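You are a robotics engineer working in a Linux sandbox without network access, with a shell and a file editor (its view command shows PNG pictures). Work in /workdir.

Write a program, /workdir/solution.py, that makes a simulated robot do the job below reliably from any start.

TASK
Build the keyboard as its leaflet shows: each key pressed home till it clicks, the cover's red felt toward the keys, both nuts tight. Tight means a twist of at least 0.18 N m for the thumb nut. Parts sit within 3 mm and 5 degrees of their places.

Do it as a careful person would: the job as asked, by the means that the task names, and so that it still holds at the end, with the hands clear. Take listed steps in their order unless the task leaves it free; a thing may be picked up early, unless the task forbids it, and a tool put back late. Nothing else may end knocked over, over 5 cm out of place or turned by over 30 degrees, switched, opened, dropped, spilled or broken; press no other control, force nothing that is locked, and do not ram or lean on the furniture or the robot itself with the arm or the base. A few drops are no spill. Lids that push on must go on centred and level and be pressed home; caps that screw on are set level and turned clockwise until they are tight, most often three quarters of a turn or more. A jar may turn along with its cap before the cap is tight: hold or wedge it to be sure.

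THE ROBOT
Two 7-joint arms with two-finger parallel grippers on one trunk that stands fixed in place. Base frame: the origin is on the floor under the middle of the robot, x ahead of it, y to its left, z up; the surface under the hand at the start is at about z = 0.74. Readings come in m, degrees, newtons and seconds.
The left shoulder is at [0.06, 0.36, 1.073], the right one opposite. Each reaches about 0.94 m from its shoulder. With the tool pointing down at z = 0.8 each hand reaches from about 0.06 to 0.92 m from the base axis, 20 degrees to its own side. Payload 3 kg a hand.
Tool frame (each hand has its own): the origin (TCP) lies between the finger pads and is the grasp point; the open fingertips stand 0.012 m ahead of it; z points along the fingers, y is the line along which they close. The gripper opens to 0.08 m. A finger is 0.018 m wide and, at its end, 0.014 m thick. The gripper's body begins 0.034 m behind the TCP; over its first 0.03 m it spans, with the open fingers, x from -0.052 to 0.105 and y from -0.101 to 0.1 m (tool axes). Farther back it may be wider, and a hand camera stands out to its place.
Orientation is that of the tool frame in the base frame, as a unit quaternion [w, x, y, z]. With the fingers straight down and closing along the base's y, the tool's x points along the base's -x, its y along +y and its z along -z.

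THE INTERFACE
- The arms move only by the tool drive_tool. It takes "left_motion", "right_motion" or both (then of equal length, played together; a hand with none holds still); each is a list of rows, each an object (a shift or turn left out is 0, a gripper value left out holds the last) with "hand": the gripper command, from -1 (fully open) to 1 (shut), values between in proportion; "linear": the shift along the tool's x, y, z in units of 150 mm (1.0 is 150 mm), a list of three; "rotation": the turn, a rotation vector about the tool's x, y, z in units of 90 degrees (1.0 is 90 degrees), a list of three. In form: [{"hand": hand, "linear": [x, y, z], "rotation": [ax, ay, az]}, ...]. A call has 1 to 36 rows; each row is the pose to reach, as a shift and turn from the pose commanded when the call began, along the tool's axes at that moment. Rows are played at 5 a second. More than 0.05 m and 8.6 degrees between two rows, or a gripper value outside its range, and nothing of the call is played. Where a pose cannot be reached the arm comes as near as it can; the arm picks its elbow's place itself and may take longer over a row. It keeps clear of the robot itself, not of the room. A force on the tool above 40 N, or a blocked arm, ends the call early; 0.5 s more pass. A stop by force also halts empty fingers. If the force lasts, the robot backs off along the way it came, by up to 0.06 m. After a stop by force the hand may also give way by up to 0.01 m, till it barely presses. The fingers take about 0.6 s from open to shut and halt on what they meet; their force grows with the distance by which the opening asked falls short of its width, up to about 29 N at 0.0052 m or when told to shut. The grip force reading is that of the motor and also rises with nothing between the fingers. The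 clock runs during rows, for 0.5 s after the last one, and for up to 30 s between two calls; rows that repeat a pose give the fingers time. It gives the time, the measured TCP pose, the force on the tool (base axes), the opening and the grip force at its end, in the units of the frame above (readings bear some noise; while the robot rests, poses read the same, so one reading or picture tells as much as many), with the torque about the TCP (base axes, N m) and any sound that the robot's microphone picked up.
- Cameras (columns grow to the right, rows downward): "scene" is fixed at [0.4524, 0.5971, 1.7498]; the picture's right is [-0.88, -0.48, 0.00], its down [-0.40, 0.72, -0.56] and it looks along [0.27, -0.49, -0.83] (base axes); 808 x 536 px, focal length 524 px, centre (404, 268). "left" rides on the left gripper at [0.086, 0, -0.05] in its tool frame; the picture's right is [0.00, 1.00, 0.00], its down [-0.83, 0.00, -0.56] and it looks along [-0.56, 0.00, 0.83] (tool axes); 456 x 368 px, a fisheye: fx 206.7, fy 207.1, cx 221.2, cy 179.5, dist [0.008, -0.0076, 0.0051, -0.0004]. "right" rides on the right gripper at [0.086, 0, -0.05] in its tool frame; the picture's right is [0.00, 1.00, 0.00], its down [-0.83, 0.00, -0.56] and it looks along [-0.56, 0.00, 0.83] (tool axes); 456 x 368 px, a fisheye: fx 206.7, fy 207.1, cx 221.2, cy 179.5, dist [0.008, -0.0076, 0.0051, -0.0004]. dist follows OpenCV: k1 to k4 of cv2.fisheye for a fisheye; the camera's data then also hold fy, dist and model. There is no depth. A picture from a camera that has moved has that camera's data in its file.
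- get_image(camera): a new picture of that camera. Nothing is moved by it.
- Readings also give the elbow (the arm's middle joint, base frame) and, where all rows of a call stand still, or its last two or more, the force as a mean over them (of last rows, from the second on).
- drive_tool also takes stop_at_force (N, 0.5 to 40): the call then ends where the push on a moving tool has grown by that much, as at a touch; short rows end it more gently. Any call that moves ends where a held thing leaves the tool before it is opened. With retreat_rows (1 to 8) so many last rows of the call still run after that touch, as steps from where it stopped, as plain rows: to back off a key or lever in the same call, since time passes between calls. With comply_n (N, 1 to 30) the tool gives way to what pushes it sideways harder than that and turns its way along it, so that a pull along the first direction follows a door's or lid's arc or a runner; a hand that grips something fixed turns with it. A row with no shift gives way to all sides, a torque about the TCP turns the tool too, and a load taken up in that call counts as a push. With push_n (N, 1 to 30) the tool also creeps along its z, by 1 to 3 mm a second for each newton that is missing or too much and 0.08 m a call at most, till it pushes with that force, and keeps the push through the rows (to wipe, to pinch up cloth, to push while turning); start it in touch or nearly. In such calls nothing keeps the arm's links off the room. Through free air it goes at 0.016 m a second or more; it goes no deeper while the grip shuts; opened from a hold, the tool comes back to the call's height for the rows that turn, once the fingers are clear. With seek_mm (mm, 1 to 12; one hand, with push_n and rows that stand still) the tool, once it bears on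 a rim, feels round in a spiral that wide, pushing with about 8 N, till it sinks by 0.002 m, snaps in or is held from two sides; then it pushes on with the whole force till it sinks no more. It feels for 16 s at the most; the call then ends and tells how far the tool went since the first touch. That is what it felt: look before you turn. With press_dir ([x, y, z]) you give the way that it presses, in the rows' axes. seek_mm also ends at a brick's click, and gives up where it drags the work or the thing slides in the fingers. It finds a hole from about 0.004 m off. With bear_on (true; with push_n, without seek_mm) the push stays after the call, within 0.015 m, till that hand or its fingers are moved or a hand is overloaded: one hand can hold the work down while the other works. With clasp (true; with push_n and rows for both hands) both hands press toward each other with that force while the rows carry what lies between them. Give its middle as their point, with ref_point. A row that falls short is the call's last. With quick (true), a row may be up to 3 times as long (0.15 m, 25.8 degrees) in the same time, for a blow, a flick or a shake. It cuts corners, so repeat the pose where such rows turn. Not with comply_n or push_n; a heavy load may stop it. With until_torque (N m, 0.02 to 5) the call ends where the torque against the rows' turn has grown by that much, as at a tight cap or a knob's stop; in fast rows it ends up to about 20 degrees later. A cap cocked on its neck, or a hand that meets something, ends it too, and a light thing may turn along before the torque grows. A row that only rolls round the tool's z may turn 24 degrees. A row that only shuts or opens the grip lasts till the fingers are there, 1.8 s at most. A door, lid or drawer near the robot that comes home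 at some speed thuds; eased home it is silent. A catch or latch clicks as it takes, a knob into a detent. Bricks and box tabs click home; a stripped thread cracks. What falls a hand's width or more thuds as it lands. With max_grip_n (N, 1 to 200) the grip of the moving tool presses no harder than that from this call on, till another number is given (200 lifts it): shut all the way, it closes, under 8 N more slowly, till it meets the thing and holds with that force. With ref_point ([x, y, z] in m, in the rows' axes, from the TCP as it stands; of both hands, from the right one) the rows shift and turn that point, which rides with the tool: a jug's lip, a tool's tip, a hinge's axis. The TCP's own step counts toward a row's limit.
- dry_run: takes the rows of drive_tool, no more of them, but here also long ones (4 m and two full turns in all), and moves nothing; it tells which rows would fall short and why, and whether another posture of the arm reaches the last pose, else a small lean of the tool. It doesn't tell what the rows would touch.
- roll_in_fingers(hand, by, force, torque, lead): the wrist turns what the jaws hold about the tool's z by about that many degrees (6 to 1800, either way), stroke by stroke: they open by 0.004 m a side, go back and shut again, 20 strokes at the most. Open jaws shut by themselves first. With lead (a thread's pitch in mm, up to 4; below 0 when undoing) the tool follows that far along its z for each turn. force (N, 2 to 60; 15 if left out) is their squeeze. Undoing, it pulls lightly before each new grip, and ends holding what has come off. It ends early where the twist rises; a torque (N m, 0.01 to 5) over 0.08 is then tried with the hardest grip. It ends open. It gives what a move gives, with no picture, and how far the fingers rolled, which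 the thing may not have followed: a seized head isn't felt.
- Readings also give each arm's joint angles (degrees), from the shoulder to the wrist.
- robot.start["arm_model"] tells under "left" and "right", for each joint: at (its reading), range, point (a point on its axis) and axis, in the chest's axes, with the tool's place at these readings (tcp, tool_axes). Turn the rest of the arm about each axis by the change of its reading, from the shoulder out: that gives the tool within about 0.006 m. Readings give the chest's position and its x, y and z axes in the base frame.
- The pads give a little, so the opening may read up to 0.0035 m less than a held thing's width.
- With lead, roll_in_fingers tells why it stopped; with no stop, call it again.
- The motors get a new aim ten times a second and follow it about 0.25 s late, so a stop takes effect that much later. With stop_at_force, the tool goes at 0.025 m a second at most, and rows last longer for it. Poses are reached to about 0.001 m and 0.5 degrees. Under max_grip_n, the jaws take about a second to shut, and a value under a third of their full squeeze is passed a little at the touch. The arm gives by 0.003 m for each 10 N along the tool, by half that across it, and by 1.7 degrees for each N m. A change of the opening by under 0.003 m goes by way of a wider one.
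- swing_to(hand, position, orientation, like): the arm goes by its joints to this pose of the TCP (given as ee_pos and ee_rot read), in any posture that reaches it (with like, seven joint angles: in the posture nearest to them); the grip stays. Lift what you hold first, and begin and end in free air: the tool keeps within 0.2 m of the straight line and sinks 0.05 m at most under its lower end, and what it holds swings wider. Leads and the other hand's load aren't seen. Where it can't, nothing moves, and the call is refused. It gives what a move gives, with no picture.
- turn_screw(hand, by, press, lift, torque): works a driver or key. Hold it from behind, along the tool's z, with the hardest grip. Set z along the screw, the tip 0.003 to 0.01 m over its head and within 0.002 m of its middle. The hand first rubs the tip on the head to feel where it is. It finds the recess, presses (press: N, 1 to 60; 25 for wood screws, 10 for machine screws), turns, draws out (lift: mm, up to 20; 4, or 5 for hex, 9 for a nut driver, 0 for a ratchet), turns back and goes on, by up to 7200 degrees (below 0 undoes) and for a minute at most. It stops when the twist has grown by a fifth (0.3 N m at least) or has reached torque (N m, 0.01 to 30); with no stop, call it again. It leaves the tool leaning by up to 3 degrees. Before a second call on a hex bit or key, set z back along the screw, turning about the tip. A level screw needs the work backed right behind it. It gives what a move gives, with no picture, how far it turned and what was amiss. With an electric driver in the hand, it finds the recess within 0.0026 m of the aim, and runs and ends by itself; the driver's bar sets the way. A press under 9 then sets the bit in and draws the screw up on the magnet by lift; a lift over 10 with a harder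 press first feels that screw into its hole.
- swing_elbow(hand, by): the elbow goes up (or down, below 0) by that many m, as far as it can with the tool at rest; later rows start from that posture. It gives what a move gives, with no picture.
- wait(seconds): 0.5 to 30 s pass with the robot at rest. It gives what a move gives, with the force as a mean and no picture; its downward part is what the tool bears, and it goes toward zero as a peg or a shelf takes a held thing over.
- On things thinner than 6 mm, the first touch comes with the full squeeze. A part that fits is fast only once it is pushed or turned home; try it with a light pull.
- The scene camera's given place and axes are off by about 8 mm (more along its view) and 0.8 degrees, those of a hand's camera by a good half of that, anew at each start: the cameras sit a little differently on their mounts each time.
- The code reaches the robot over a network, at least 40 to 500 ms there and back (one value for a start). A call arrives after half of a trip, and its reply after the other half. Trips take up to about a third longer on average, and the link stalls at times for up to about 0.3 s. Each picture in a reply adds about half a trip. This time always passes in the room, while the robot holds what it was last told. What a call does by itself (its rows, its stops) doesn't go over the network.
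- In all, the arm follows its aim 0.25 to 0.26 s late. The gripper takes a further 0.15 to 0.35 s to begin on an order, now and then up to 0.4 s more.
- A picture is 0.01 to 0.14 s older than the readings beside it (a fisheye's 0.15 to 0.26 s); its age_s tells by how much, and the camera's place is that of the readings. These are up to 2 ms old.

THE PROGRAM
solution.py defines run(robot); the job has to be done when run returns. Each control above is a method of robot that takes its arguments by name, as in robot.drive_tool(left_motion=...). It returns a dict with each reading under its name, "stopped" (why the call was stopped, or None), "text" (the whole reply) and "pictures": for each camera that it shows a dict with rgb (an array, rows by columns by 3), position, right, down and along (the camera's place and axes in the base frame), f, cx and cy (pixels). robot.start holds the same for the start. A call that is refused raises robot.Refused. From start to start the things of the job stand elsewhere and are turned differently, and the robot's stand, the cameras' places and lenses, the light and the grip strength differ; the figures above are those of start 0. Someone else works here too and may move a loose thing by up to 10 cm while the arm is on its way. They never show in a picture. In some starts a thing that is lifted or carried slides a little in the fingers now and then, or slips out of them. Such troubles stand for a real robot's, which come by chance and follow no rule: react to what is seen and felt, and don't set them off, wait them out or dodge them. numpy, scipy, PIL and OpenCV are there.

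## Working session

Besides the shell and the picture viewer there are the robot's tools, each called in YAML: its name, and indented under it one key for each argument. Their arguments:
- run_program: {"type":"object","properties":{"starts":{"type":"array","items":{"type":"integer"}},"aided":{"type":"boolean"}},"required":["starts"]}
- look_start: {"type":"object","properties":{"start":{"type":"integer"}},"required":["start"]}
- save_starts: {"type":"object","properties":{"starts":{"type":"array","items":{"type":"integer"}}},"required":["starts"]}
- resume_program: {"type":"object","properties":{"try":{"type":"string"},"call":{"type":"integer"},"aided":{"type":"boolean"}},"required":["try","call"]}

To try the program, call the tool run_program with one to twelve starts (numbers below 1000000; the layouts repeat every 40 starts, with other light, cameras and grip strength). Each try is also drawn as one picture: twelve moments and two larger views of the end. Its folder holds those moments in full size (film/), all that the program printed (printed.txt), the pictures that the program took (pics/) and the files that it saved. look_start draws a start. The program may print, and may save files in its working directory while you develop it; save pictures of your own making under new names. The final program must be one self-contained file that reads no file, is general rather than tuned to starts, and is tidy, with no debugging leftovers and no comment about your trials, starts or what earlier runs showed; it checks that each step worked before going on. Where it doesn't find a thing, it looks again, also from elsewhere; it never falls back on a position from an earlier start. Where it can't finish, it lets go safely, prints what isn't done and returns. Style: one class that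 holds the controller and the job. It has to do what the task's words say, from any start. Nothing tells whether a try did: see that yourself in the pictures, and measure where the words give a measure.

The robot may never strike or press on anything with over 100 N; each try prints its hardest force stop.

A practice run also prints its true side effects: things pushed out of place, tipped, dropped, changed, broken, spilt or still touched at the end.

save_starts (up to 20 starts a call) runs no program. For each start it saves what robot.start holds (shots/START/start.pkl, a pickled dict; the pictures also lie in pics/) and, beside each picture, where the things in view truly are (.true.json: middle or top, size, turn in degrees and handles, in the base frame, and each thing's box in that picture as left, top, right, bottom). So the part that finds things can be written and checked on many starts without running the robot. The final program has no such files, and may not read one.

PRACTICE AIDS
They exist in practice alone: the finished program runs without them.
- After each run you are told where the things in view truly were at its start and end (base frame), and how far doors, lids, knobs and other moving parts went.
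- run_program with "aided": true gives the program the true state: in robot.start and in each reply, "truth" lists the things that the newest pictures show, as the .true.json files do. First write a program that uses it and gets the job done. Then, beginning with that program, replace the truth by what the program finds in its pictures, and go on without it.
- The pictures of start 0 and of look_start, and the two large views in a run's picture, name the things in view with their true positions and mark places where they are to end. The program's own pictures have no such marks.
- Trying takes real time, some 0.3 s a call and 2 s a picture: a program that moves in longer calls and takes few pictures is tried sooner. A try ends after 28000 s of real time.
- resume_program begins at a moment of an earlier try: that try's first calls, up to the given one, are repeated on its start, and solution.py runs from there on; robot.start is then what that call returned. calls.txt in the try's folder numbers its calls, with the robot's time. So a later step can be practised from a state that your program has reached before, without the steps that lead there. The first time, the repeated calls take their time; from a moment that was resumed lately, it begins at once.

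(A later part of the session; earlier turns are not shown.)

View /workdir/v/a.png

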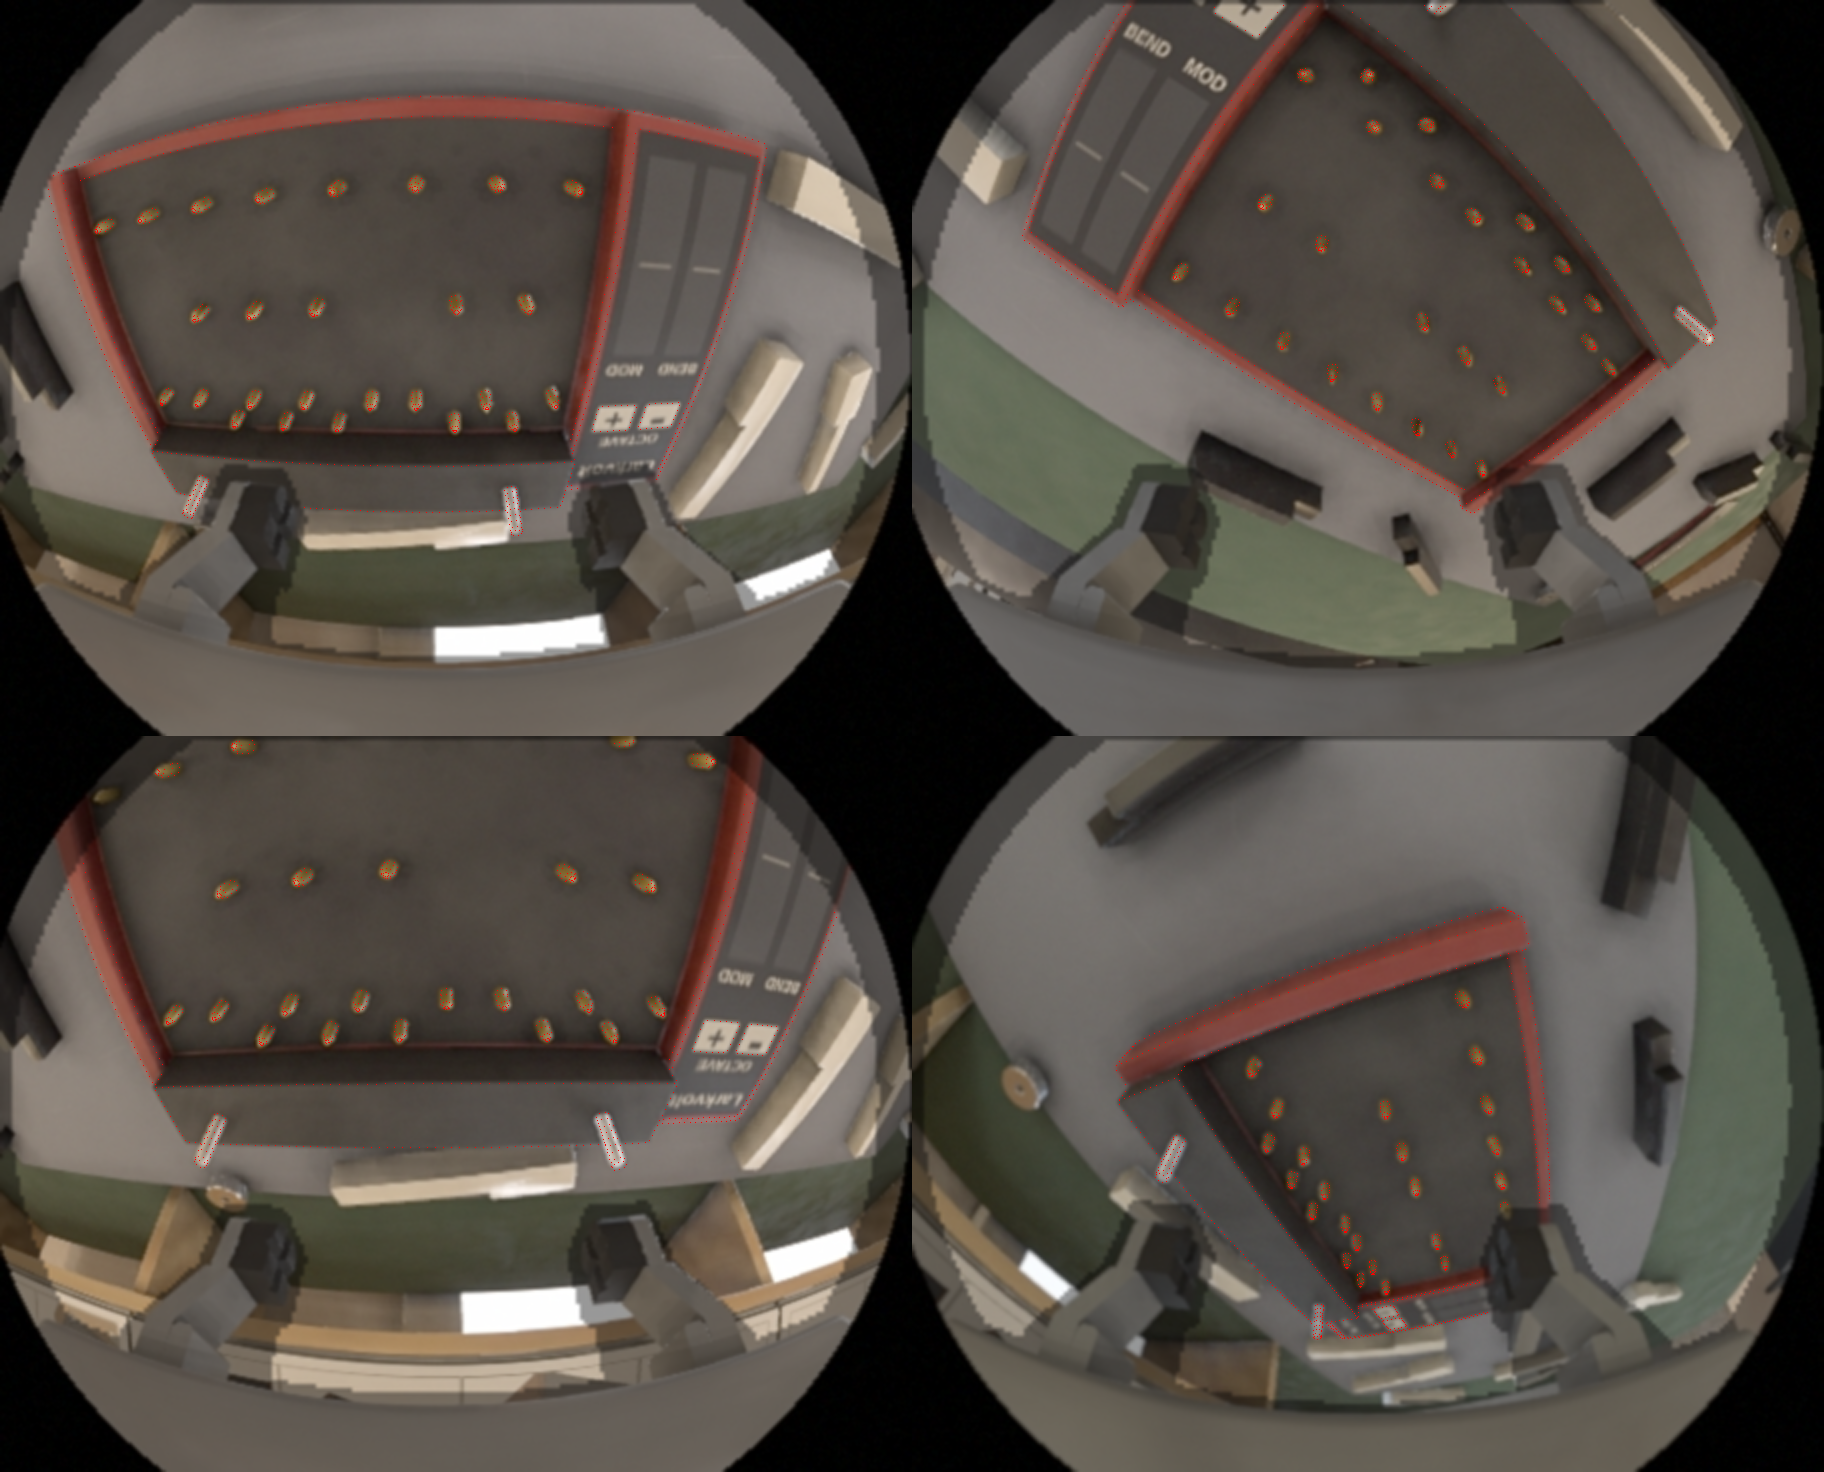

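```bash
cd /workdir && ls && cat build.sh && wc -l src/*.py && cat src/a_head.py src/b_geom.py src/c_kit.py
```

```text
ba1.py
ba2.py
baseviews.pkl
build.sh
cal0.pkl
cam.py
core.py
dv.py
eng.py
ex1.py
ex2.py
ex3.py
ex4.py
ex5.py
geo1.py
geo2.py
geo3.py
layouts.pkl
lib0.py
lib1.py
pics
runs
shots
solution.py
src
start0
stats.py
stats2.py
t1.py
t2.py
t3.py
t4.py
t5.py
t6.py
t7.py
t8.py
t9.py
t_fing.py
v
#!/bin/bash
cd /workdir; cat src/[a-z]_*.py > core.py
   22 src/a_head.py
  149 src/b_geom.py
   93 src/c_kit.py
  155 src/d_view.py
  419 total
"""Builds the one-octave keyboard kit with two arms.

Everything is found with the hand cameras, by fitting solid models of the kit to the pictures.
Poses are 4 x 4 matrices; lengths are in metres, except in the kit's dimensions (mm).
The axes of the case and of every part: x toward the rear, y to the player's left, z up.
"""
import itertools
from types import SimpleNamespace as Record

import cv2
import numpy as np
from scipy import ndimage
from scipy.optimize import least_squares
from scipy.spatial import ConvexHull
from scipy.spatial.transform import Rotation

cv2.setNumThreads(1)

MM = 0.001
X, Y, Z = np.eye(3)


# ---------------------------------------------------------------- frames and solids

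def unit(v):
    return v / (np.linalg.norm(v, axis=-1, keepdims=True) + 1e-12)


def shift(offset):
    pose = np.eye(4)
    pose[:3, 3] = offset
    return pose


def turn(axis, degrees=1.0):
    """The turn by the rotation vector axis * degrees."""
    pose = np.eye(4)
    pose[:3, :3] = cv2.Rodrigues(np.radians(np.asarray(axis, float) * degrees))[0]
    return pose


def turn_of(pose):
    """The rotation vector of a pose, in degrees."""
    return Rotation.from_matrix(pose[:3, :3]).as_rotvec(degrees=True)


def turn_onto(a, b):
    """The shortest turn that takes direction a onto direction b."""
    normal = np.cross(a, b)
    return turn(unit(normal), np.degrees(np.arctan2(np.linalg.norm(normal), np.dot(a, b))))


def angle(a, b):
    return np.degrees(np.arccos(np.clip(unit(a) @ unit(b), -1, 1)))


def heading(v):
    return np.degrees(np.arctan2(v[1], v[0]))


def wrap(degrees):
    return (degrees + 180) % 360 - 180


def inverse(pose):
    result = np.eye(4)
    result[:3, :3] = pose[:3, :3].T
    result[:3, 3] = -pose[:3, :3].T @ pose[:3, 3]
    return result


def carry(pose, points):
    return points @ pose[:3, :3].T + pose[:3, 3]


def spun(pose, rotation):
    """The pose, turned about its own origin by a turn given in the outer axes."""
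    result = pose.copy()
    result[:3, :3] = rotation[:3, :3] @ pose[:3, :3]
    return result


def gap(a, b):
    """How far two poses are apart: metres and degrees."""
    return np.linalg.norm(a[:3, 3] - b[:3, 3]), np.linalg.norm(turn_of(inverse(a) @ b))


def box(xs, ys, zs):
    return np.array(list(itertools.product(xs, ys, zs)), float) * MM


def drum(x, y, radius, zs, sides=24):
    angles = np.linspace(0, 2 * np.pi, sides, endpoint=False)
    return np.array([(x + radius * np.cos(a), y + radius * np.sin(a), z)
                     for a in angles for z in zs]) * MM


def solid(*pieces, prints=(), spacing=3 * MM):
    """A union of convex pieces, each given by its corners, with points along its edges.

    prints are outlines (lists of corners) drawn on faces that look up.
    """
    planes, edges = [], []
    for corners in pieces:
        hull = ConvexHull(corners)
        normals = hull.equations[:, :3]
        planes.append(np.unique(hull.equations.round(7), axis=0))
        for face, neighbours in enumerate(hull.neighbors):
            for opposite, other in enumerate(neighbours):
                if other > face and normals[face] @ normals[other] < 0.9999:
                    ends = corners[np.delete(hull.simplices[face], opposite)]
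                    edges.append((*ends, normals[face], normals[other]))
    for outline in prints:
        edges += [(a, b, Z, Z) for a, b in zip(outline, outline[1:])]
    points, along, faces, length = [], [], [], []
    for a, b, first, second in edges:
        count = max(1, round(np.linalg.norm(b - a) / spacing))
        points += [a + (b - a) * (i + 0.5) / count for i in range(count)]
        along += [unit(b - a)] * count
        faces += [(first, second)] * count
        length += [np.linalg.norm(b - a) / count] * count
    points, along, faces, length = map(np.array, (points, along, faces, length))
    shape = Record(planes=np.vstack(planes), corners=np.vstack(pieces),
                   starts=np.cumsum([0] + [len(p) for p in planes[:-1]]))
    bend = np.sum(faces[:, 0] * faces[:, 1], axis=1)
    printed = bend > 0.9999
    real = np.ones(len(points), bool)
    for this, other in ((0, 1), (1, 0)):
        onward = unit(faces[:, other] - bend[:, None] * faces[:, this])
        real &= printed | ~contains(shape, points + (0.3 * onward - 0.02 * faces[:, this]) * MM)
    shape.points, shape.along, shape.faces = points[real], along[real], faces[real]
    shape.length, shape.sharp = length[real], (printed | (bend < 0.9))[real]
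    return shape


def assembled(members):
    """One solid made of (solid, pose) members."""
    shape = Record()
    shape.planes = np.vstack([s.planes @ inverse(pose) for s, pose in members])
    counts = np.cumsum([0] + [len(s.planes) for s, _ in members])
    shape.starts = np.concatenate([s.starts + n for (s, _), n in zip(members, counts)])
    for name in ("points", "corners"):
        setattr(shape, name, np.vstack([carry(pose, getattr(s, name)) for s, pose in members]))
    for name in ("along", "faces"):
        setattr(shape, name, np.vstack([getattr(s, name) @ pose[:3, :3].T for s, pose in members]))
    for name in ("length", "sharp"):
        setattr(shape, name, np.concatenate([getattr(s, name) for s, _ in members]))
    return shape


def distance_to(shape, points):
    """Roughly how far points lie outside a solid; below zero inside."""
    heights = points @ shape.planes[:, :3].T + shape.planes[:, 3]
    return np.maximum.reduceat(heights, shape.starts, axis=1).min(axis=1)


def contains(shape, points):
    return distance_to(shape, points) < 0


def hides(shape, eye, points, margin=-0.05 * MM):
    """Which points the solid, grown by margin, hides from the eye."""
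    normals, offsets = shape.planes[:, :3], shape.planes[:, 3] - margin
    near, far = normals @ eye + offsets, points @ normals.T + offsets
    crossing = near / np.where(near == far, 1e-12, near - far)
    enter = np.where(near > 0, np.where(far < 0, crossing, 2.0), 0.0)
    leave = np.where((near <= 0) & (far > 0), crossing, 1.0)
    return (np.maximum.reduceat(enter, shape.starts, axis=1)
            < np.minimum.reduceat(leave, shape.starts, axis=1)).any(axis=1)


# ---------------------------------------------------------------- the kit, the bench and the hand

def ring(x, y, z, radius):
    points = drum(x, y, radius, [z], sides=12)
    return np.vstack([points, points[:1]])


def rectangle(xs, ys, z):
    return box(xs, ys, [z])[[0, 1, 3, 2, 0]]


def white_key(left_notch, right_notch):
    tail = (-11 + 6.25 * right_notch, 11 - 6.25 * left_notch)
    middle, width = sum(tail) / 2, tail[1] - tail[0]
    places = [(x, middle, width) for x in (-4, 12, 28, 46)] + [(-34, 0, 22), (-48, 0, 22)]
    return Record(
        family="white", shade="light", size=(120, 22, 18), holes=[(-40, 0, -9), (40, middle, -9)],
        shape=solid(box((-60, -18), (-11, 11), (-9, 9)), box((-19, 60), tail, (-9, 9))),
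        holds=[(1, (x, y, 0), (18, w, 18)) for x, y, w in places]
        + [(2, (x, y, 0), (18, w, 18)) for x, y, w in places])


def black_key():
    raised = np.vstack([box((-38.5, 24), (-6, 6), [3]), box((-32, 24), (-5, 5), [15])])
    return Record(
        family="black", shade="dark", size=(77, 12, 30), holes=[],
        shape=solid(box((-38.5, 38.5), (-6, 6), (-15, 3)), raised),
        holds=[(1, (x, 0, 0), (18, 11, 30)) for x in (-4, -18, 12)]
        + [(2, (x, 0, 0), (18, 12, 30)) for x in (-4, -18, 12)]
        + [(0, (0, 0, -6), (77, 12, 18))])


def cover():
    return Record(
        family="cover", shade="dark", size=(48, 191, 10), holes=[],
        shape=solid(box((-24, 24), (-95.5, 95.5), (-5, 5)),
                    prints=[ring(8, y, 5, 3) for y in STUDS]),
        holds=[(0, (0, y, 0), (48, 18, 10)) for y in (23.5, 0, -25, 50, -50, 75, -75)])


def thumb_nut():
    return Record(
        family="nut", shade="light", size=(26, 26, 13), holes=[],
        shape=solid(drum(0, 0, 13, (-1.5, 6.5)), drum(0, 0, 6.5, (-6.5, -1.4), sides=16),
                    prints=[ring(0, 0, 6.5, 2.7)]),
        holds=[(1, (0, 0, 2.5), (26, 26, 8))])


def pin(x, y):
    return np.vstack([drum(x, y, 2, (-1, 6), sides=8), drum(x, y, 0.7, [9], sides=8)])


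def hand_shape(opening):
    """The gripper with its camera and wrist, in the tool frame."""
    pieces = [
        np.vstack([box((-16, 19), (-98, 98), [-35]), box((-26, 26), (-102, 102), [-75]),
                   box((-32, 32), (-102, 102), (-100, -128))]),
        box((-52, -20), (-18, 18), (-85, -45)),
        np.vstack([box([x], (-16, 16), [z])
                   for x, z in ((101, -54), (79, -66), (115, -76), (93, -90))]),
        drum(0, 0, 55, (-290, -128), sides=8)]
    for side in (-1, 1):
        inner = opening / 2 / MM
        pieces.append(box((-9, 9), side * (inner + np.array([0, 14])), (-7, 12)))
        pieces.append(np.vstack([box((-9, 9), side * (inner + np.array([3, 14])), [-6]),
                                 box((-11, 11), side * (inner + np.array([3, 26])), (-28, -35))]))
    return solid(*pieces, spacing=6 * MM)


STUDS = (70.5, -70.5)
WHITE_ROW = [(82.25 - 23.5 * i, notch) for i, notch in enumerate(
    ["right", "both", "left", "right", "both", "both", "left", "no"])]
BLACK_ROW = (70.5, 47, 0, -23.5, -47)
KINDS = {"right-notch key": white_key(0, 1), "both-notch key": white_key(1, 1),
         "left-notch key": white_key(1, 0), "no-notch key": white_key(0, 0),
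         "black key": black_key(), "cover": cover(), "nut": thumb_nut()}

# The leaflet's steps in their order: each a kind of part and its seat in the case.
STEPS = ([(f"{notch}-notch key", shift(np.array([0, y, 9]) * MM)) for y, notch in WHITE_ROW]
         + [("black key", shift(np.array([21.5, y, 15]) * MM)) for y in BLACK_ROW]
         + [("cover", shift(np.array([70, 0, 23]) * MM))]
         + [("nut", shift(np.array([78, y, 34.5]) * MM)) for y in STUDS])

PIN_PLACES = np.array(
    [(x, y + dy) for y, notch in WHITE_ROW for x, dy, _ in KINDS[f"{notch}-notch key"].holes]
    + [(x, y) for y in BLACK_ROW for x in (-0.5, 51.5)])
CASE_PIECES = [box((-66, 94), (-106, 149.5), (-14, 0)), box((-66, 94), (95.5, 149.5), (-14, 8)),
               box((-66, 94), (-106, -95.5), (-14, 8)), box((62, 94), (-95.5, 95.5), (-14, 18)),
               *[drum(78, y, 2.5, (17, 40), sides=8) for y in STUDS]]
CASE = solid(*CASE_PIECES, *[pin(x, y) for x, y in PIN_PLACES],
             prints=[rectangle((41.2, 55.2), ys, 8.2) for ys in ((103.7, 120.9), (125.5, 142.6))]
             + [rectangle((-60.8, 91.2), (98, 147), 8.1),
                box([-60], (-95.5, 95.5), [0.1])])
```

```bash
cd /workdir && cat src/d_view.py dv.py t9.py
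```

```text
# ---------------------------------------------------------------- pictures and model fitting

def camera_pose(picture):
    """A camera's pose as the robot gives it."""
    left, _, right = np.linalg.svd(np.array([picture[k] for k in ("right", "down", "along")]).T)
    pose = shift(picture["position"])
    pose[:3, :3] = left @ right
    return pose


def make_view(picture, mount, tool, opening):
    """A hand camera's picture, with the mask of the pixels that the hand itself leaves free."""
    view = Record(rgb=cv2.GaussianBlur(picture["rgb"].astype(np.float32), (0, 0), 0.6),
                  focal=np.array([picture["f"], picture["fy"]]), dist=np.array(picture["dist"]),
                  centre=np.array([picture["cx"], picture["cy"]]), tool=tool,
                  given=camera_pose(picture), pose=camera_pose(picture) @ mount)
    rows, columns = view.rgb.shape[:2]
    view.pixels = np.dstack(np.meshgrid(np.arange(0, columns, 2), np.arange(0, rows, 2)))
    ends = carry(inverse(tool), view.pose[:3, 3] + rays(view, view.pixels.reshape(-1, 2)))
    eye = (inverse(tool) @ view.pose)[:3, 3]
    free = ~hides(hand_shape(opening), eye, ends, 1.5 * MM).reshape(view.pixels.shape[:2])
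    free &= np.linalg.norm(view.pixels - view.centre, axis=2) < 0.48 * columns
    view.free = ndimage.binary_erosion(free).astype(np.float32)
    return view


def stretch(view, theta):
    return 1 + sum(k * theta ** (2 * i + 2) for i, k in enumerate(view.dist))


def project(view, points):
    local = (points - view.pose[:3, 3]) @ view.pose[:3, :3]
    radius = np.hypot(local[..., 0], local[..., 1]) + 1e-12
    theta = np.minimum(np.arctan2(radius, local[..., 2]), 1.6)
    return local[..., :2] * (theta * stretch(view, theta) / radius)[..., None] * view.focal + view.centre


def rays(view, pixels):
    flat = (pixels - view.centre) / view.focal
    radius = np.linalg.norm(flat, axis=-1, keepdims=True) + 1e-12
    theta = radius / stretch(view, radius / stretch(view, radius))
    return np.concatenate([flat * np.sin(theta) / radius, np.cos(theta)], -1) @ view.pose[:3, :3].T


def sample(image, pixels):
    """An image's values at pixels given as rows x columns x 2; zero outside it."""
    return cv2.remap(image, pixels.astype(np.float32), None, cv2.INTER_LINEAR)


def sample_half(image, pixels):
    """The same for a map of half the picture's size, at pixels in an array of any shape."""
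    flat = pixels.reshape(len(pixels), -1, 2) / 2
    return sample(image, flat).reshape(pixels.shape[:-1]) if pixels.size else np.zeros(0)


def visible_edges(view, shape, pose, blockers=(), rim_only=False):
    """The points on a solid's edges that a view shows, with their ways across the edge."""
    eye = carry(inverse(pose), view.pose[:3, 3])
    facing = np.einsum("nfi,ni->nf", shape.faces, shape.points - eye) < 0
    rim = facing[:, 0] != facing[:, 1]
    chosen = np.flatnonzero(rim if rim_only else rim | (facing[:, 0] & shape.sharp))
    chosen = chosen[sample_half(view.free, project(view, carry(pose, shape.points[chosen]))) > 0.9]
    local = shape.points[chosen]
    across = np.cross(unit(local - eye), shape.along[chosen])
    seen_length = shape.length[chosen] * np.linalg.norm(across, axis=1)
    outward = np.sum(across * shape.faces[chosen].sum(axis=1), axis=1) >= 0
    across = unit(across) * np.where(outward, 1, -1)[:, None]
    keep = ~hides(shape, eye, local)
    if rim_only:
        keep &= ~hides(shape, eye, eye + 2 * (local + 0.5 * MM * across - eye))
    points = carry(pose, local)
    for other, where in blockers:
        back = inverse(where)
        keep &= ~hides(other, carry(back, view.pose[:3, 3]), carry(back, points), 0.8 * MM)
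    pixel = np.linalg.norm(local - eye, axis=1) / view.focal[0]
    return Record(points=points[keep], across=across[keep] @ pose[:3, :3].T, pixel=pixel[keep],
                  along=shape.along[chosen][keep] @ pose[:3, :3].T,
                  weight=np.minimum(seen_length / pixel, 4)[keep])


def lines_across(view, edges, offsets, aside=0.0):
    """Pixels on short lines across the edges; offsets and aside are in pixels."""
    middle = edges.points + aside * edges.pixel[:, None] * edges.along
    start = project(view, middle)
    step = project(view, middle + edges.pixel[:, None] * edges.across) - start
    return start[:, None] + offsets[:, None] * step[:, None]


def contrast(view, edges, reach):
    """How strong an edge (0 to 1) the picture has at offsets of up to reach pixels."""
    offsets = np.arange(-reach - 0.75, reach + 0.76, 0.25)
    colours = sum(sample(view.rgb, lines_across(view, edges, offsets, aside))
                  for aside in (-1.2, 0, 1.2)) / 3
    slope = np.linalg.norm(colours[:, 6:] - colours[:, :-6], axis=2)
    level = colours.mean(axis=(1, 2))[:, None]
    return offsets[3:-3], slope / (slope + 4 + 0.08 * level)


def boundary(shade):
    """A measure like contrast, for where the evidence of a part of this shade ends."""
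    def measure(view, edges, reach):
        offsets = np.arange(-reach - 4, reach + 4.1)
        sums = np.cumsum(sample_half(view.evidence[shade], lines_across(view, edges, offsets)), axis=1)
        step = (2 * sums[:, 4:-4] - sums[:, :-8] - sums[:, 8:]) / 8
        return offsets[4:-4] + 0.5, np.maximum(step, 0)
    return measure


def moved(pose, step, axes):
    """The pose, shifted and turned about its origin by a step (m, degrees) in the given axes."""
    return shift(axes @ step[:3]) @ spun(pose, turn(axes @ step[3:]))


def fit(views, shape, pose, slack, reaches, blockers=(), measure=contrast, axes=np.eye(3), prior=None):
    """Moves a solid till its edges lie on those in the pictures.

    slack is how far it may lie from the prior pose, along (mm) and about (degrees) the axes.
    reaches gives for each round how many pixels far an edge is looked for.
    """
    prior = pose if prior is None else prior
    stiffness = np.diag(1 / (np.array(slack) * [MM, MM, MM, 1, 1, 1]) ** 2)
    for reach in reaches:
        rows, misses, weights = [np.zeros((0, 6))], [[]], [[]]
        for view in views:
            edges = visible_edges(view, shape, pose, blockers, rim_only=measure is not contrast)
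            if len(edges.points):
                offsets, strength = measure(view, edges, reach)
                peaks = strength * (strength == ndimage.maximum_filter1d(strength, 3))
                peaks[:, [0, -1]] = 0
                best = np.argmax(peaks * np.exp(-0.5 * (offsets / reach) ** 2), axis=1)
                lever = np.radians(np.cross(edges.points - pose[:3, 3], edges.across))
                rows.append(np.hstack([edges.across @ axes, lever @ axes]) / edges.pixel[:, None])
                misses.append(offsets[best])
                weights.append(edges.weight * peaks[np.arange(len(best)), best] ** 2)
        rows, misses, weights = map(np.concatenate, (rows, misses, weights))
        pull = np.concatenate([(prior[:3, 3] - pose[:3, 3]) @ axes, turn_of(prior @ inverse(pose)) @ axes])
        step = np.zeros(6)
        for spread in reach * np.array([1, 0.5, 0.3, 0.3]):
            weighted = rows.T * (0.15 * weights / (1 + ((rows @ step - misses) / spread) ** 2) ** 2)
            step = np.linalg.solve(weighted @ rows + stiffness, weighted @ misses + stiffness @ pull)
        pose = moved(pose, step, axes)
    return pose


def support(views, shape, pose, blockers=()):
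    """The share of a solid's visible edges that the pictures bear out, and their length in pixels."""
    borne, length = 0.0, 1e-6
    for view in views:
        edges = visible_edges(view, shape, pose, blockers)
        if len(edges.points):
            offsets, strength = contrast(view, edges, 2)
            near = strength[:, abs(offsets) <= 0.75].max(axis=1)
            borne += edges.weight @ (near * (near >= 0.97 * strength.max(axis=1)))
            length += edges.weight.sum()
    return borne / length, length
from core import *
import pickle,json,glob,time,sys
np.set_printoptions(precision=2,suppress=True,linewidth=160)
def tool_of(st,h):
    q=st[h+'_ee_rot']; T=shift(st[h+'_ee_pos']); T[:3,:3]=Rotation.from_quat([*q[1:],q[0]]).as_matrix(); return T
def mount_of(d): return shift(d[:3])@turn(np.degrees(d[3:6]))
def mk(s,mount=None):
    h,st,pic=s[:3]; v=make_view(pic,np.eye(4) if mount is None else mount[h],tool_of(st,h),st[h+'_width']); v.hand=h; v.truth=s[3]; v.tag=s[4]; return v
def load(run):
    S=pickle.load(open(f'/workdir/runs/{run}/shots.pkl','rb')); return S
def save(n,im,f=1):
    im=np.clip(im,0,255).astype(np.uint8)
    if f!=1: im=cv2.resize(im,None,fx=f,fy=f,interpolation=cv2.INTER_CUBIC)
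    cv2.imwrite(f'/workdir/v/{n}.png',im[:,:,::-1] if im.ndim==3 else im)
def draw(v,items,f=2,crop=None,gamma=.7,mask=False,text=None):
    im=255*(np.clip(v.rgb,0,255)/255)**gamma
    if mask: im=im*(0.6+0.4*cv2.resize(v.free,im.shape[1::-1]))[...,None]
    im=np.clip(cv2.resize(im,None,fx=f,fy=f,interpolation=cv2.INTER_CUBIC),0,255).astype(np.uint8)
    for k,(shape,pose,*bl) in enumerate(items):
        e=visible_edges(v,shape,pose,*bl)
        for u in project(v,e.points)*f+(f-1)/2: cv2.circle(im,(int(round(u[0])),int(round(u[1]))),1 if f>2 else 0,[(255,0,0),(0,255,255),(255,255,0),(255,0,255)][k%4],-1)
    if crop is not None:
        c,r=crop; u=(project(v,c)*f).astype(int); r=int(r*f); u=np.clip(u,0,np.array(im.shape[1::-1])); im=cv2.copyMakeBorder(im,r,r,r,r,0)[u[1]:u[1]+2*r,u[0]:u[0]+2*r].copy()
    if text: cv2.putText(im,text,(3,14),0,.45,(255,255,0))
    return im
def grid(ims,n):
    ims=list(ims)
    while len(ims)%n: ims.append(ims[0]*0)
    return np.vstack([np.hstack(ims[i:i+n]) for i in range(0,len(ims),n)])
def pv(T): return np.round(np.r_[T[:3,3]*1000,turn_of(T)],2)
def edge_report(shape,pairs,minlen=3):
    """pairs: (view,pose,blockers); least-squares displacement of each straight model edge"""
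    key=lambda p,a:(tuple(np.round(np.abs(a),2)),tuple(np.round((p-a*(p@a))*1000,1)))
    acc={}
    for v,pose,*bl in pairs:
        e=visible_edges(v,shape,pose,*bl)
        if not len(e.points): continue
        off,s=contrast(v,e,2.5); b=s.argmax(1); P=carry(inverse(pose),e.points); A=e.along@pose[:3,:3]; M=e.across@pose[:3,:3]
        for i in range(len(P)):
            if 0<b[i]<len(off)-1: acc.setdefault(key(P[i],A[i]),[]).append((*M[i],off[b[i]]*e.pixel[i],s[i,b[i]]**2/e.pixel[i]**2,e.pixel[i],s[i,b[i]]))
    for k,r in sorted(acc.items()):
        r=np.array(r)
        if len(r)<minlen: continue
        x=np.zeros(3)
        for _ in range(6):
            w=r[:,4]/(1+((r[:,:3]@x-r[:,3])/r[:,5]/.6)**2); H=(r[:,:3].T*w)@r[:,:3]; x=np.linalg.solve(H+np.eye(3)*w.sum()*.01,(r[:,:3].T*w)@r[:,3])
        print(np.array(k[0]),np.array(k[1]),'->',np.round(x*1000,2),len(r),'%.2f'%r[:,6].mean())
D0,_=pickle.load(open('/workdir/cal0.pkl','rb')); M0={h:mount_of(D0[h]) for h in D0}
from dv import *
S=load('004_start0'); t=time.time(); V=[mk(s,M0) for s in S if s[4]=='base']; print((time.time()-t)/len(V),len(CASE.points))
C0=shift([.7098,-.0713,.766]); P=[]
for v in V:
    t=time.time(); T=fit([v],CASE,C0,(5,5,5,1,1,1),(4,3,2,1.5)); P.append((v,T)); print(v.hand,pv(inverse(C0)@T),support([v],CASE,T),round(time.time()-t,2))
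edge_report(CASE,P,40)
save('a',grid([draw(P[i][0],[(CASE,P[i][1])],mask=True) for i in (0,5,9,14)],2))
```

```bash
cd /workdir && cat lib0.py lib1.py t3.py t7.py && cat ex5.py | head -80 && ls shots/0 shots/0/pics && cat shots/0/pics/000_left.true.json | head -c 1500
```

```text
import numpy as np, cv2
from scipy.spatial.transform import Rotation as Rot
def quatR(q): return Rot.from_quat([q[1],q[2],q[3],q[0]]).as_matrix()
def Rz(a): return Rot.from_euler('z',a,degrees=True).as_matrix()
def Ry(a): return Rot.from_euler('y',a,degrees=True).as_matrix()
def Rx(a): return Rot.from_euler('x',a,degrees=True).as_matrix()
DOWN=np.diag([-1.,1,-1])
class Ex:
    def __init__(s,robot):
        s.r=robot; s.s=robot.start
    def pose(s,h): return np.array(s.s[h+'_ee_pos']),quatR(s.s[h+'_ee_rot'])
    def rows(s,h,p,R,step=0.045,ang=8,grip=None):
        p0,R0=s.pose(h)
        d=R0.T@(np.array(p)-p0); rv=Rot.from_matrix(R0.T@R).as_rotvec(degrees=True)
        n=int(max(1,np.ceil(np.linalg.norm(d)/step),np.ceil(np.linalg.norm(rv)/ang)))
        rows=[{'linear':list(d*(i+1)/n/.15),'rotation':list(rv*(i+1)/n/90)} for i in range(n)]
        if grip is not None:
            for r in rows: r['hand']=grip
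        return rows
    def move(s,h,p,R,step=0.045,ang=8,grip=None,hold=1,**kw):
        rows=s.rows(h,p,R,step,ang,grip)
        rows+= [rows[-1]]*hold
        s.s=s.r.drive_tool(**{h+'_motion':rows},**kw)
        q,Q=s.pose(h)
        print('move',h,np.round(p,4),'err',np.round((q-p)*1000,1),np.round(Rot.from_matrix(Q@R.T).as_rotvec(degrees=True),2),s.s['stopped'],s.s['time_s'],list(s.s.get('pictures',{})))
        return s.s
    def grip(s,h,g,**kw):
        s.s=s.r.drive_tool(**{h+'_motion':[{'hand':g}]*2},**kw)
        print('grip',s.s[h+'_width'],s.s[h+'_finger_force'],s.s['time_s'])
    def pic(s,c):
        r=s.r.get_image(camera=c); return r
import pickle,time,os
SH={'left':np.array([0.06,0.36,1.073]),'right':np.array([0.06,-0.36,1.073])}
SG={'left':1,'right':-1}
class Ex2(Ex):
    def __init__(s,robot):
        super().__init__(robot); s.shots=[]; s.truth={}
        s.note(robot.start)
        for c in [c for c in ('left','right') if c in robot.start.get('pictures',{})]: s.shots.append((c,s.state(),robot.start['pictures'][c],robot.start.get('truth'),'start'))
    def state(s): return {k:v for k,v in s.s.items() if k!='pictures'}
    def note(s,r):
        for t in r.get('truth') or []: s.truth[(t['name'],tuple(np.round(t['centre'],2)))]=t
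    def az(s,h,p): return np.degrees(np.arctan2(p[1]-SH[h][1],p[0]-SH[h][0]))
    def split(s,h,p,R):
        tilt=Rot.align_vectors([R[:,2]],[[0,0,-1]])[0]
        Y=tilt.inv().as_matrix()@R@DOWN.T
        yaw=np.degrees(np.arctan2(Y[1,0],Y[0,0])); mid=s.az(h,p)-45*SG[h]
        return tilt.as_rotvec(),mid+(yaw-mid+180)%360-180, abs((yaw-mid+180)%360-180)
    def reach(s,h,p,R):
        z=R[:,2]; f=np.array(p)-z*0.2072-SH[h]; u=f-z*(f@z); u/=np.linalg.norm(u)
        return np.linalg.norm(f-0.088*u)
    def path(s,h,p,R,n=None):
        p0,R0=s.pose(h); t0,y0,_=s.split(h,p0,R0); t1,y1,_=s.split(h,p,R)
        m=int(np.ceil(max(2,1.5*np.linalg.norm(p-p0)/0.1,1.5*(abs(y1-y0)+np.degrees(np.linalg.norm(t1-t0)))/24)))
        if n is None: return m
        rows=[];prev=np.zeros(3)
        for i in range(1,n+1):
            a=i/n;a=a*a*(3-2*a)
            Ri=Rot.from_rotvec(t0+(t1-t0)*a).as_matrix()@Rz(y0+(y1-y0)*a)@DOWN
            rv=Rot.from_matrix(R0.T@Ri).as_rotvec(degrees=True); nr=np.linalg.norm(rv)
            if nr>1 and np.linalg.norm(rv*(1-360/nr)-prev)<np.linalg.norm(rv-prev): rv=rv*(1-360/nr)
            prev=rv
            rows.append({'linear':list(R0.T@(p-p0)*a/.15),'rotation':list(rv/90)})
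        return rows
    def go(s,hold=2,**tg):
        tg={h:(np.array(p,float),R) for h,(p,R) in tg.items()}
        n=max(s.path(h,*t) for h,t in tg.items())
        kw={}
        for h,t in tg.items():
            r=s.path(h,*t,n); kw[h+'_motion']=r+[r[-1]]*hold
        s.s=s.r.drive_tool(quick=True,**kw)
        for h,(p,R) in tg.items():
            q,Q=s.pose(h)
            print('go',h,np.round(p,3),n,'err',np.round((q-p)*1000,1),np.round(Rot.from_matrix(Q@R.T).as_rotvec(degrees=True),1),s.s['stopped'],s.s['time_s'],s.s[h+'_joint angles'],round(s.reach(h,p,R),3),round(s.split(h,p,R)[2]))
    def snap(s,h,tag=''):
        r=s.pic(h); s.note(r); s.shots.append((h,s.state(),r['pictures'][h],r.get('truth'),tag))
from cam import *
import sys
S=pickle.load(open(f'runs/{sys.argv[1]}/shots.pkl','rb'))[int(sys.argv[2]):]
ims=[(255*(s[2]['rgb']/255.)**.7).astype(np.uint8) for s in S][:12]
while len(ims)%4: ims.append(ims[0]*0)
save('a',np.vstack([np.hstack(ims[i:i+4]) for i in range(0,len(ims),4)]))
from cam import *
import json,glob
from scipy.signal import fftconvolve
res=.002; out={}
def px(p): return np.stack([(0.75-p[...,1])/res,(1.1-p[...,0])/res],-1)
for n in range(40):
    st=pickle.load(open(f'shots/{n}/start.pkl','rb'))
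    T={}
    for f in glob.glob(f'shots/{n}/pics/*.true.json'):
        for t in json.load(open(f))['things']: T[tuple(t['centre'])]=t
    T=list(T.values()); est=[]
    for c in ('scene','left','right'):
        v=View(st['pictures'][c]); im=v.ortho(0.25,1.1,-0.75,0.75,0.768,res).astype(np.float32)
        red=np.clip((im[...,0]-1.35*np.maximum(im[...,1],im[...,2]))/15,0,1)*(im[...,1]<im[...,2]*1.3)
        K=np.zeros((81,129),np.float32); K[-3:]=1;K[:,-5:]=1;K[:,:2]=1;K[20:,25:27]=1; K[10:70,35:115]=-.1
        sc=fftconvolve(red,K[::-1,::-1],'same'); sc[:130]=0; sc[250:]=0; sc[:,:290]=0; sc[:,460:]=0
        i,j=np.unravel_index(sc.argmax(),sc.shape); p=np.array([1.1-i*res,0.75-j*res])
        W=np.zeros(red.shape,np.float32)
        for t in T:
            if 'white' in t['name']:
                a=np.radians(t['yaw']); R=np.array([[np.cos(a),-np.sin(a)],[np.sin(a),np.cos(a)]])
                cv2.fillConvexPoly(W,np.round(px(np.array([[-.008,-.06],[.008,-.06],[.008,.06],[-.008,.06]])@R.T+t['centre'][:2])).astype(int),1)
        g=im.mean(2); g=np.clip(g-cv2.medianBlur(g.astype(np.uint8),41),0,40); cc=fftconvolve(g,W[::-1,::-1],'same'); h,w=np.array(cc.shape)//2
        cc=cc[h-15:h+16,w-15:w+16]; a,b=np.unravel_index(cc.argmax(),cc.shape)
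        if c=='scene': p=p+np.array([a-15,b-15])*res
        est.append((sc.max()*(1 if c=='scene' else 1.3),c[0],p))
    s,c,p=max(est,key=lambda e:e[0]); print(n,c,int(s),np.round(p,3),len(T),end=' | ')
    out[n]=(np.array([round((p[0]-.724)/.05)*.05+.724,round(p[1]/.05)*.05]),T)
pickle.dump(out,open('layouts.pkl','wb'))
def run(robot):
    e=Ex2(robot); log=open('log.txt','w'); h='right'; m='right_motion'
    def call(tag,**kw):
        e.s=robot.drive_tool(**kw); log.write(tag+'\n'+e.s['text']+'\n\n'); log.flush()
        print(tag,e.s[h+'_ee_pos'],e.s[h+'_wrist_force'],e.s[h+'_width'],(e.s['stopped'] or '')[:70],e.s['time_s'],e.s.get('heard'))
    def rows(d,step):
        p,R=e.pose(h); n=int(np.ceil(np.linalg.norm(d)/step)); v=R.T@np.array(d)/.15
        return [{'linear':list(v*(k+1)/n)} for k in range(n)]
    def near(p):
        e.snap(h); t=min(e.shots[-1][3],key=lambda t:np.linalg.norm(np.array(t['centre'][:2])-p[:2])); print('  ',t['centre'],t['yaw'],t['tilt']); return t
    def goto(p,R): e.go(right=(p,R)); e.go(right=(p,R))
    e.go(left=((0.4,0.5,1.05),DOWN)); call('shut',right_motion=[{'hand':1}])
    R=DOWN@Ry(-18); p=np.array([0.845,-0.004,0.770+0.0142+0.005])
    e.go(right=((0.78,0,0.9),R)); e.go(right=(p+[-0.02,0,0.03],R)); goto(p,R); near(p)
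    call('touch',**{m:rows([0,0,-0.01],0.001)},stop_at_force=2)
    call('drag',**{m:rows([-0.028,-0.006,0],0.003)},push_n=4,press_dir=list(e.pose(h)[1].T@[0,0,-1]))
    call('up',**{m:rows([-0.0,0,0.04],0.02)}); t=near(np.array([0.845,-0.054]))
    call('open',**{m:[{'hand':-1}]})
    p=np.array(t['centre'])+Rz(t['yaw']+90)@[-0.04,0,0]; p[2]=0.774; R=Rz(-22)@DOWN@Ry(-10)
    e.go(right=(p+[-0.02,0,0.06],R)); goto(p+[0,0,0.025],R); call('down',**{m:rows([0,0,-0.025],0.003)},stop_at_force=4)
    call('shut',**{m:[{'hand':1}]*3},max_grip_n=30); near(p); e.go(right=(p+[0,0,0.02],R));  e.go(right=(p+[-0.04,0,0.09],R)); near(p)
    e.go(right=((0.45,0,0.88),DOWN@Ry(-10))); goto((0.45,0,0.764),DOWN@Ry(-10)); call('open',**{m:[{'hand':-1}]}); e.go(right=((0.48,0,0.88),DOWN)); near([0.48,0])
    for p,R in [(np.array([0.858,-0.436,0.778]),DOWN@Ry(-22)),(np.array([0.583,-0.075,0.773]),Rz(4)@DOWN)]:
        e.go(right=(p+[-0.05,0,0.1],R)); e.go(right=(p+[-0.005,0,0.035],R)); goto(p+[0,0,0.02],R); call('down',**{m:rows([0,0,-0.02],0.002)},stop_at_force=3)
        call('shut',**{m:[{'hand':1}]*3}); near(p); e.go(right=(p+[0,0,0.02],R)); e.go(right=(p+[-0.05,0,0.1],R)); near(p)
        q=np.array([0.45,p[1]-0.05,p[2]-0.011]); e.go(right=(q+[0,0,0.1],R)); goto(q,R); call('open',**{m:[{'hand':-1}]}); e.go(right=(q+[0.03,0,0.1],R)); near(q)
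    pickle.dump(e.shots,open('shots.pkl','wb'))
shots/0:
pics
start.pkl

shots/0/pics:
000_left.json
000_left.png
000_left.true.json
000_right.json
000_right.png
000_right.true.json
000_scene.json
000_scene.png
000_scene.true.json
{"time_s": 0.0, "things": [{"name": "hinge cover", "centre": [0.688, -0.485, 0.751], "size": [0.191, 0.048, 0.01], "yaw": -163.0, "tilt": 7, "foot_top_z": [0.74, 0.763], "box": [34, 188, 76, 238]}, {"name": "white piano key", "centre": [0.801, 0.379, 0.756], "size": [0.022, 0.12, 0.018], "yaw": 44.0, "tilt": 8, "foot_top_z": [0.739, 0.772], "box": [324, 228, 347, 250]}, {"name": "white piano key", "centre": [0.624, 0.381, 0.749], "size": [0.022, 0.12, 0.018], "yaw": 126.0, "tilt": 0, "foot_top_z": [0.74, 0.758], "box": [343, 181, 359, 216]}, {"name": "white piano key", "centre": [0.645, 0.295, 0.761], "size": [0.022, 0.12, 0.018], "yaw": -87.0, "tilt": 0, "foot_top_z": [0.752, 0.77], "box": [312, 188, 334, 228]}, {"name": "white piano key", "centre": [0.793, 0.128, 0.761], "size": [0.022, 0.12, 0.018], "yaw": -99.0, "tilt": 0, "foot_top_z": [0.752, 0.77], "box": [244, 233, 262, 264]}, {"name": "white piano key", "centre": [0.52, 0.212, 0.756], "size": [0.022, 0.12, 0.018], "yaw": 47.0, "tilt": 9, "foot_top_z": [0.739, 0.773], "box": [277, 140, 326, 187]}, {"name": "white piano key", "centre": [0.8, 0.234, 0.761], "size": [0.022, 0.12, 0.018], "yaw": -72.0, "tilt": 0, "foot_top_z": [0.752, 0.77], "box": [279, 234, 293, 263]}, {"name": "white piano key", "centre": [0.855, -0.054, 0.761], "size": [0.022, 0.12, 0.018], "yaw": -170.0, "tilt": 0, "foot_top_z": [0.752, 0.77], "box": [170, 259, 209, 268]}, {"name": "white piano key", "centre": [0.661, 0.164, 0.761], "size": [0.022, 0
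```

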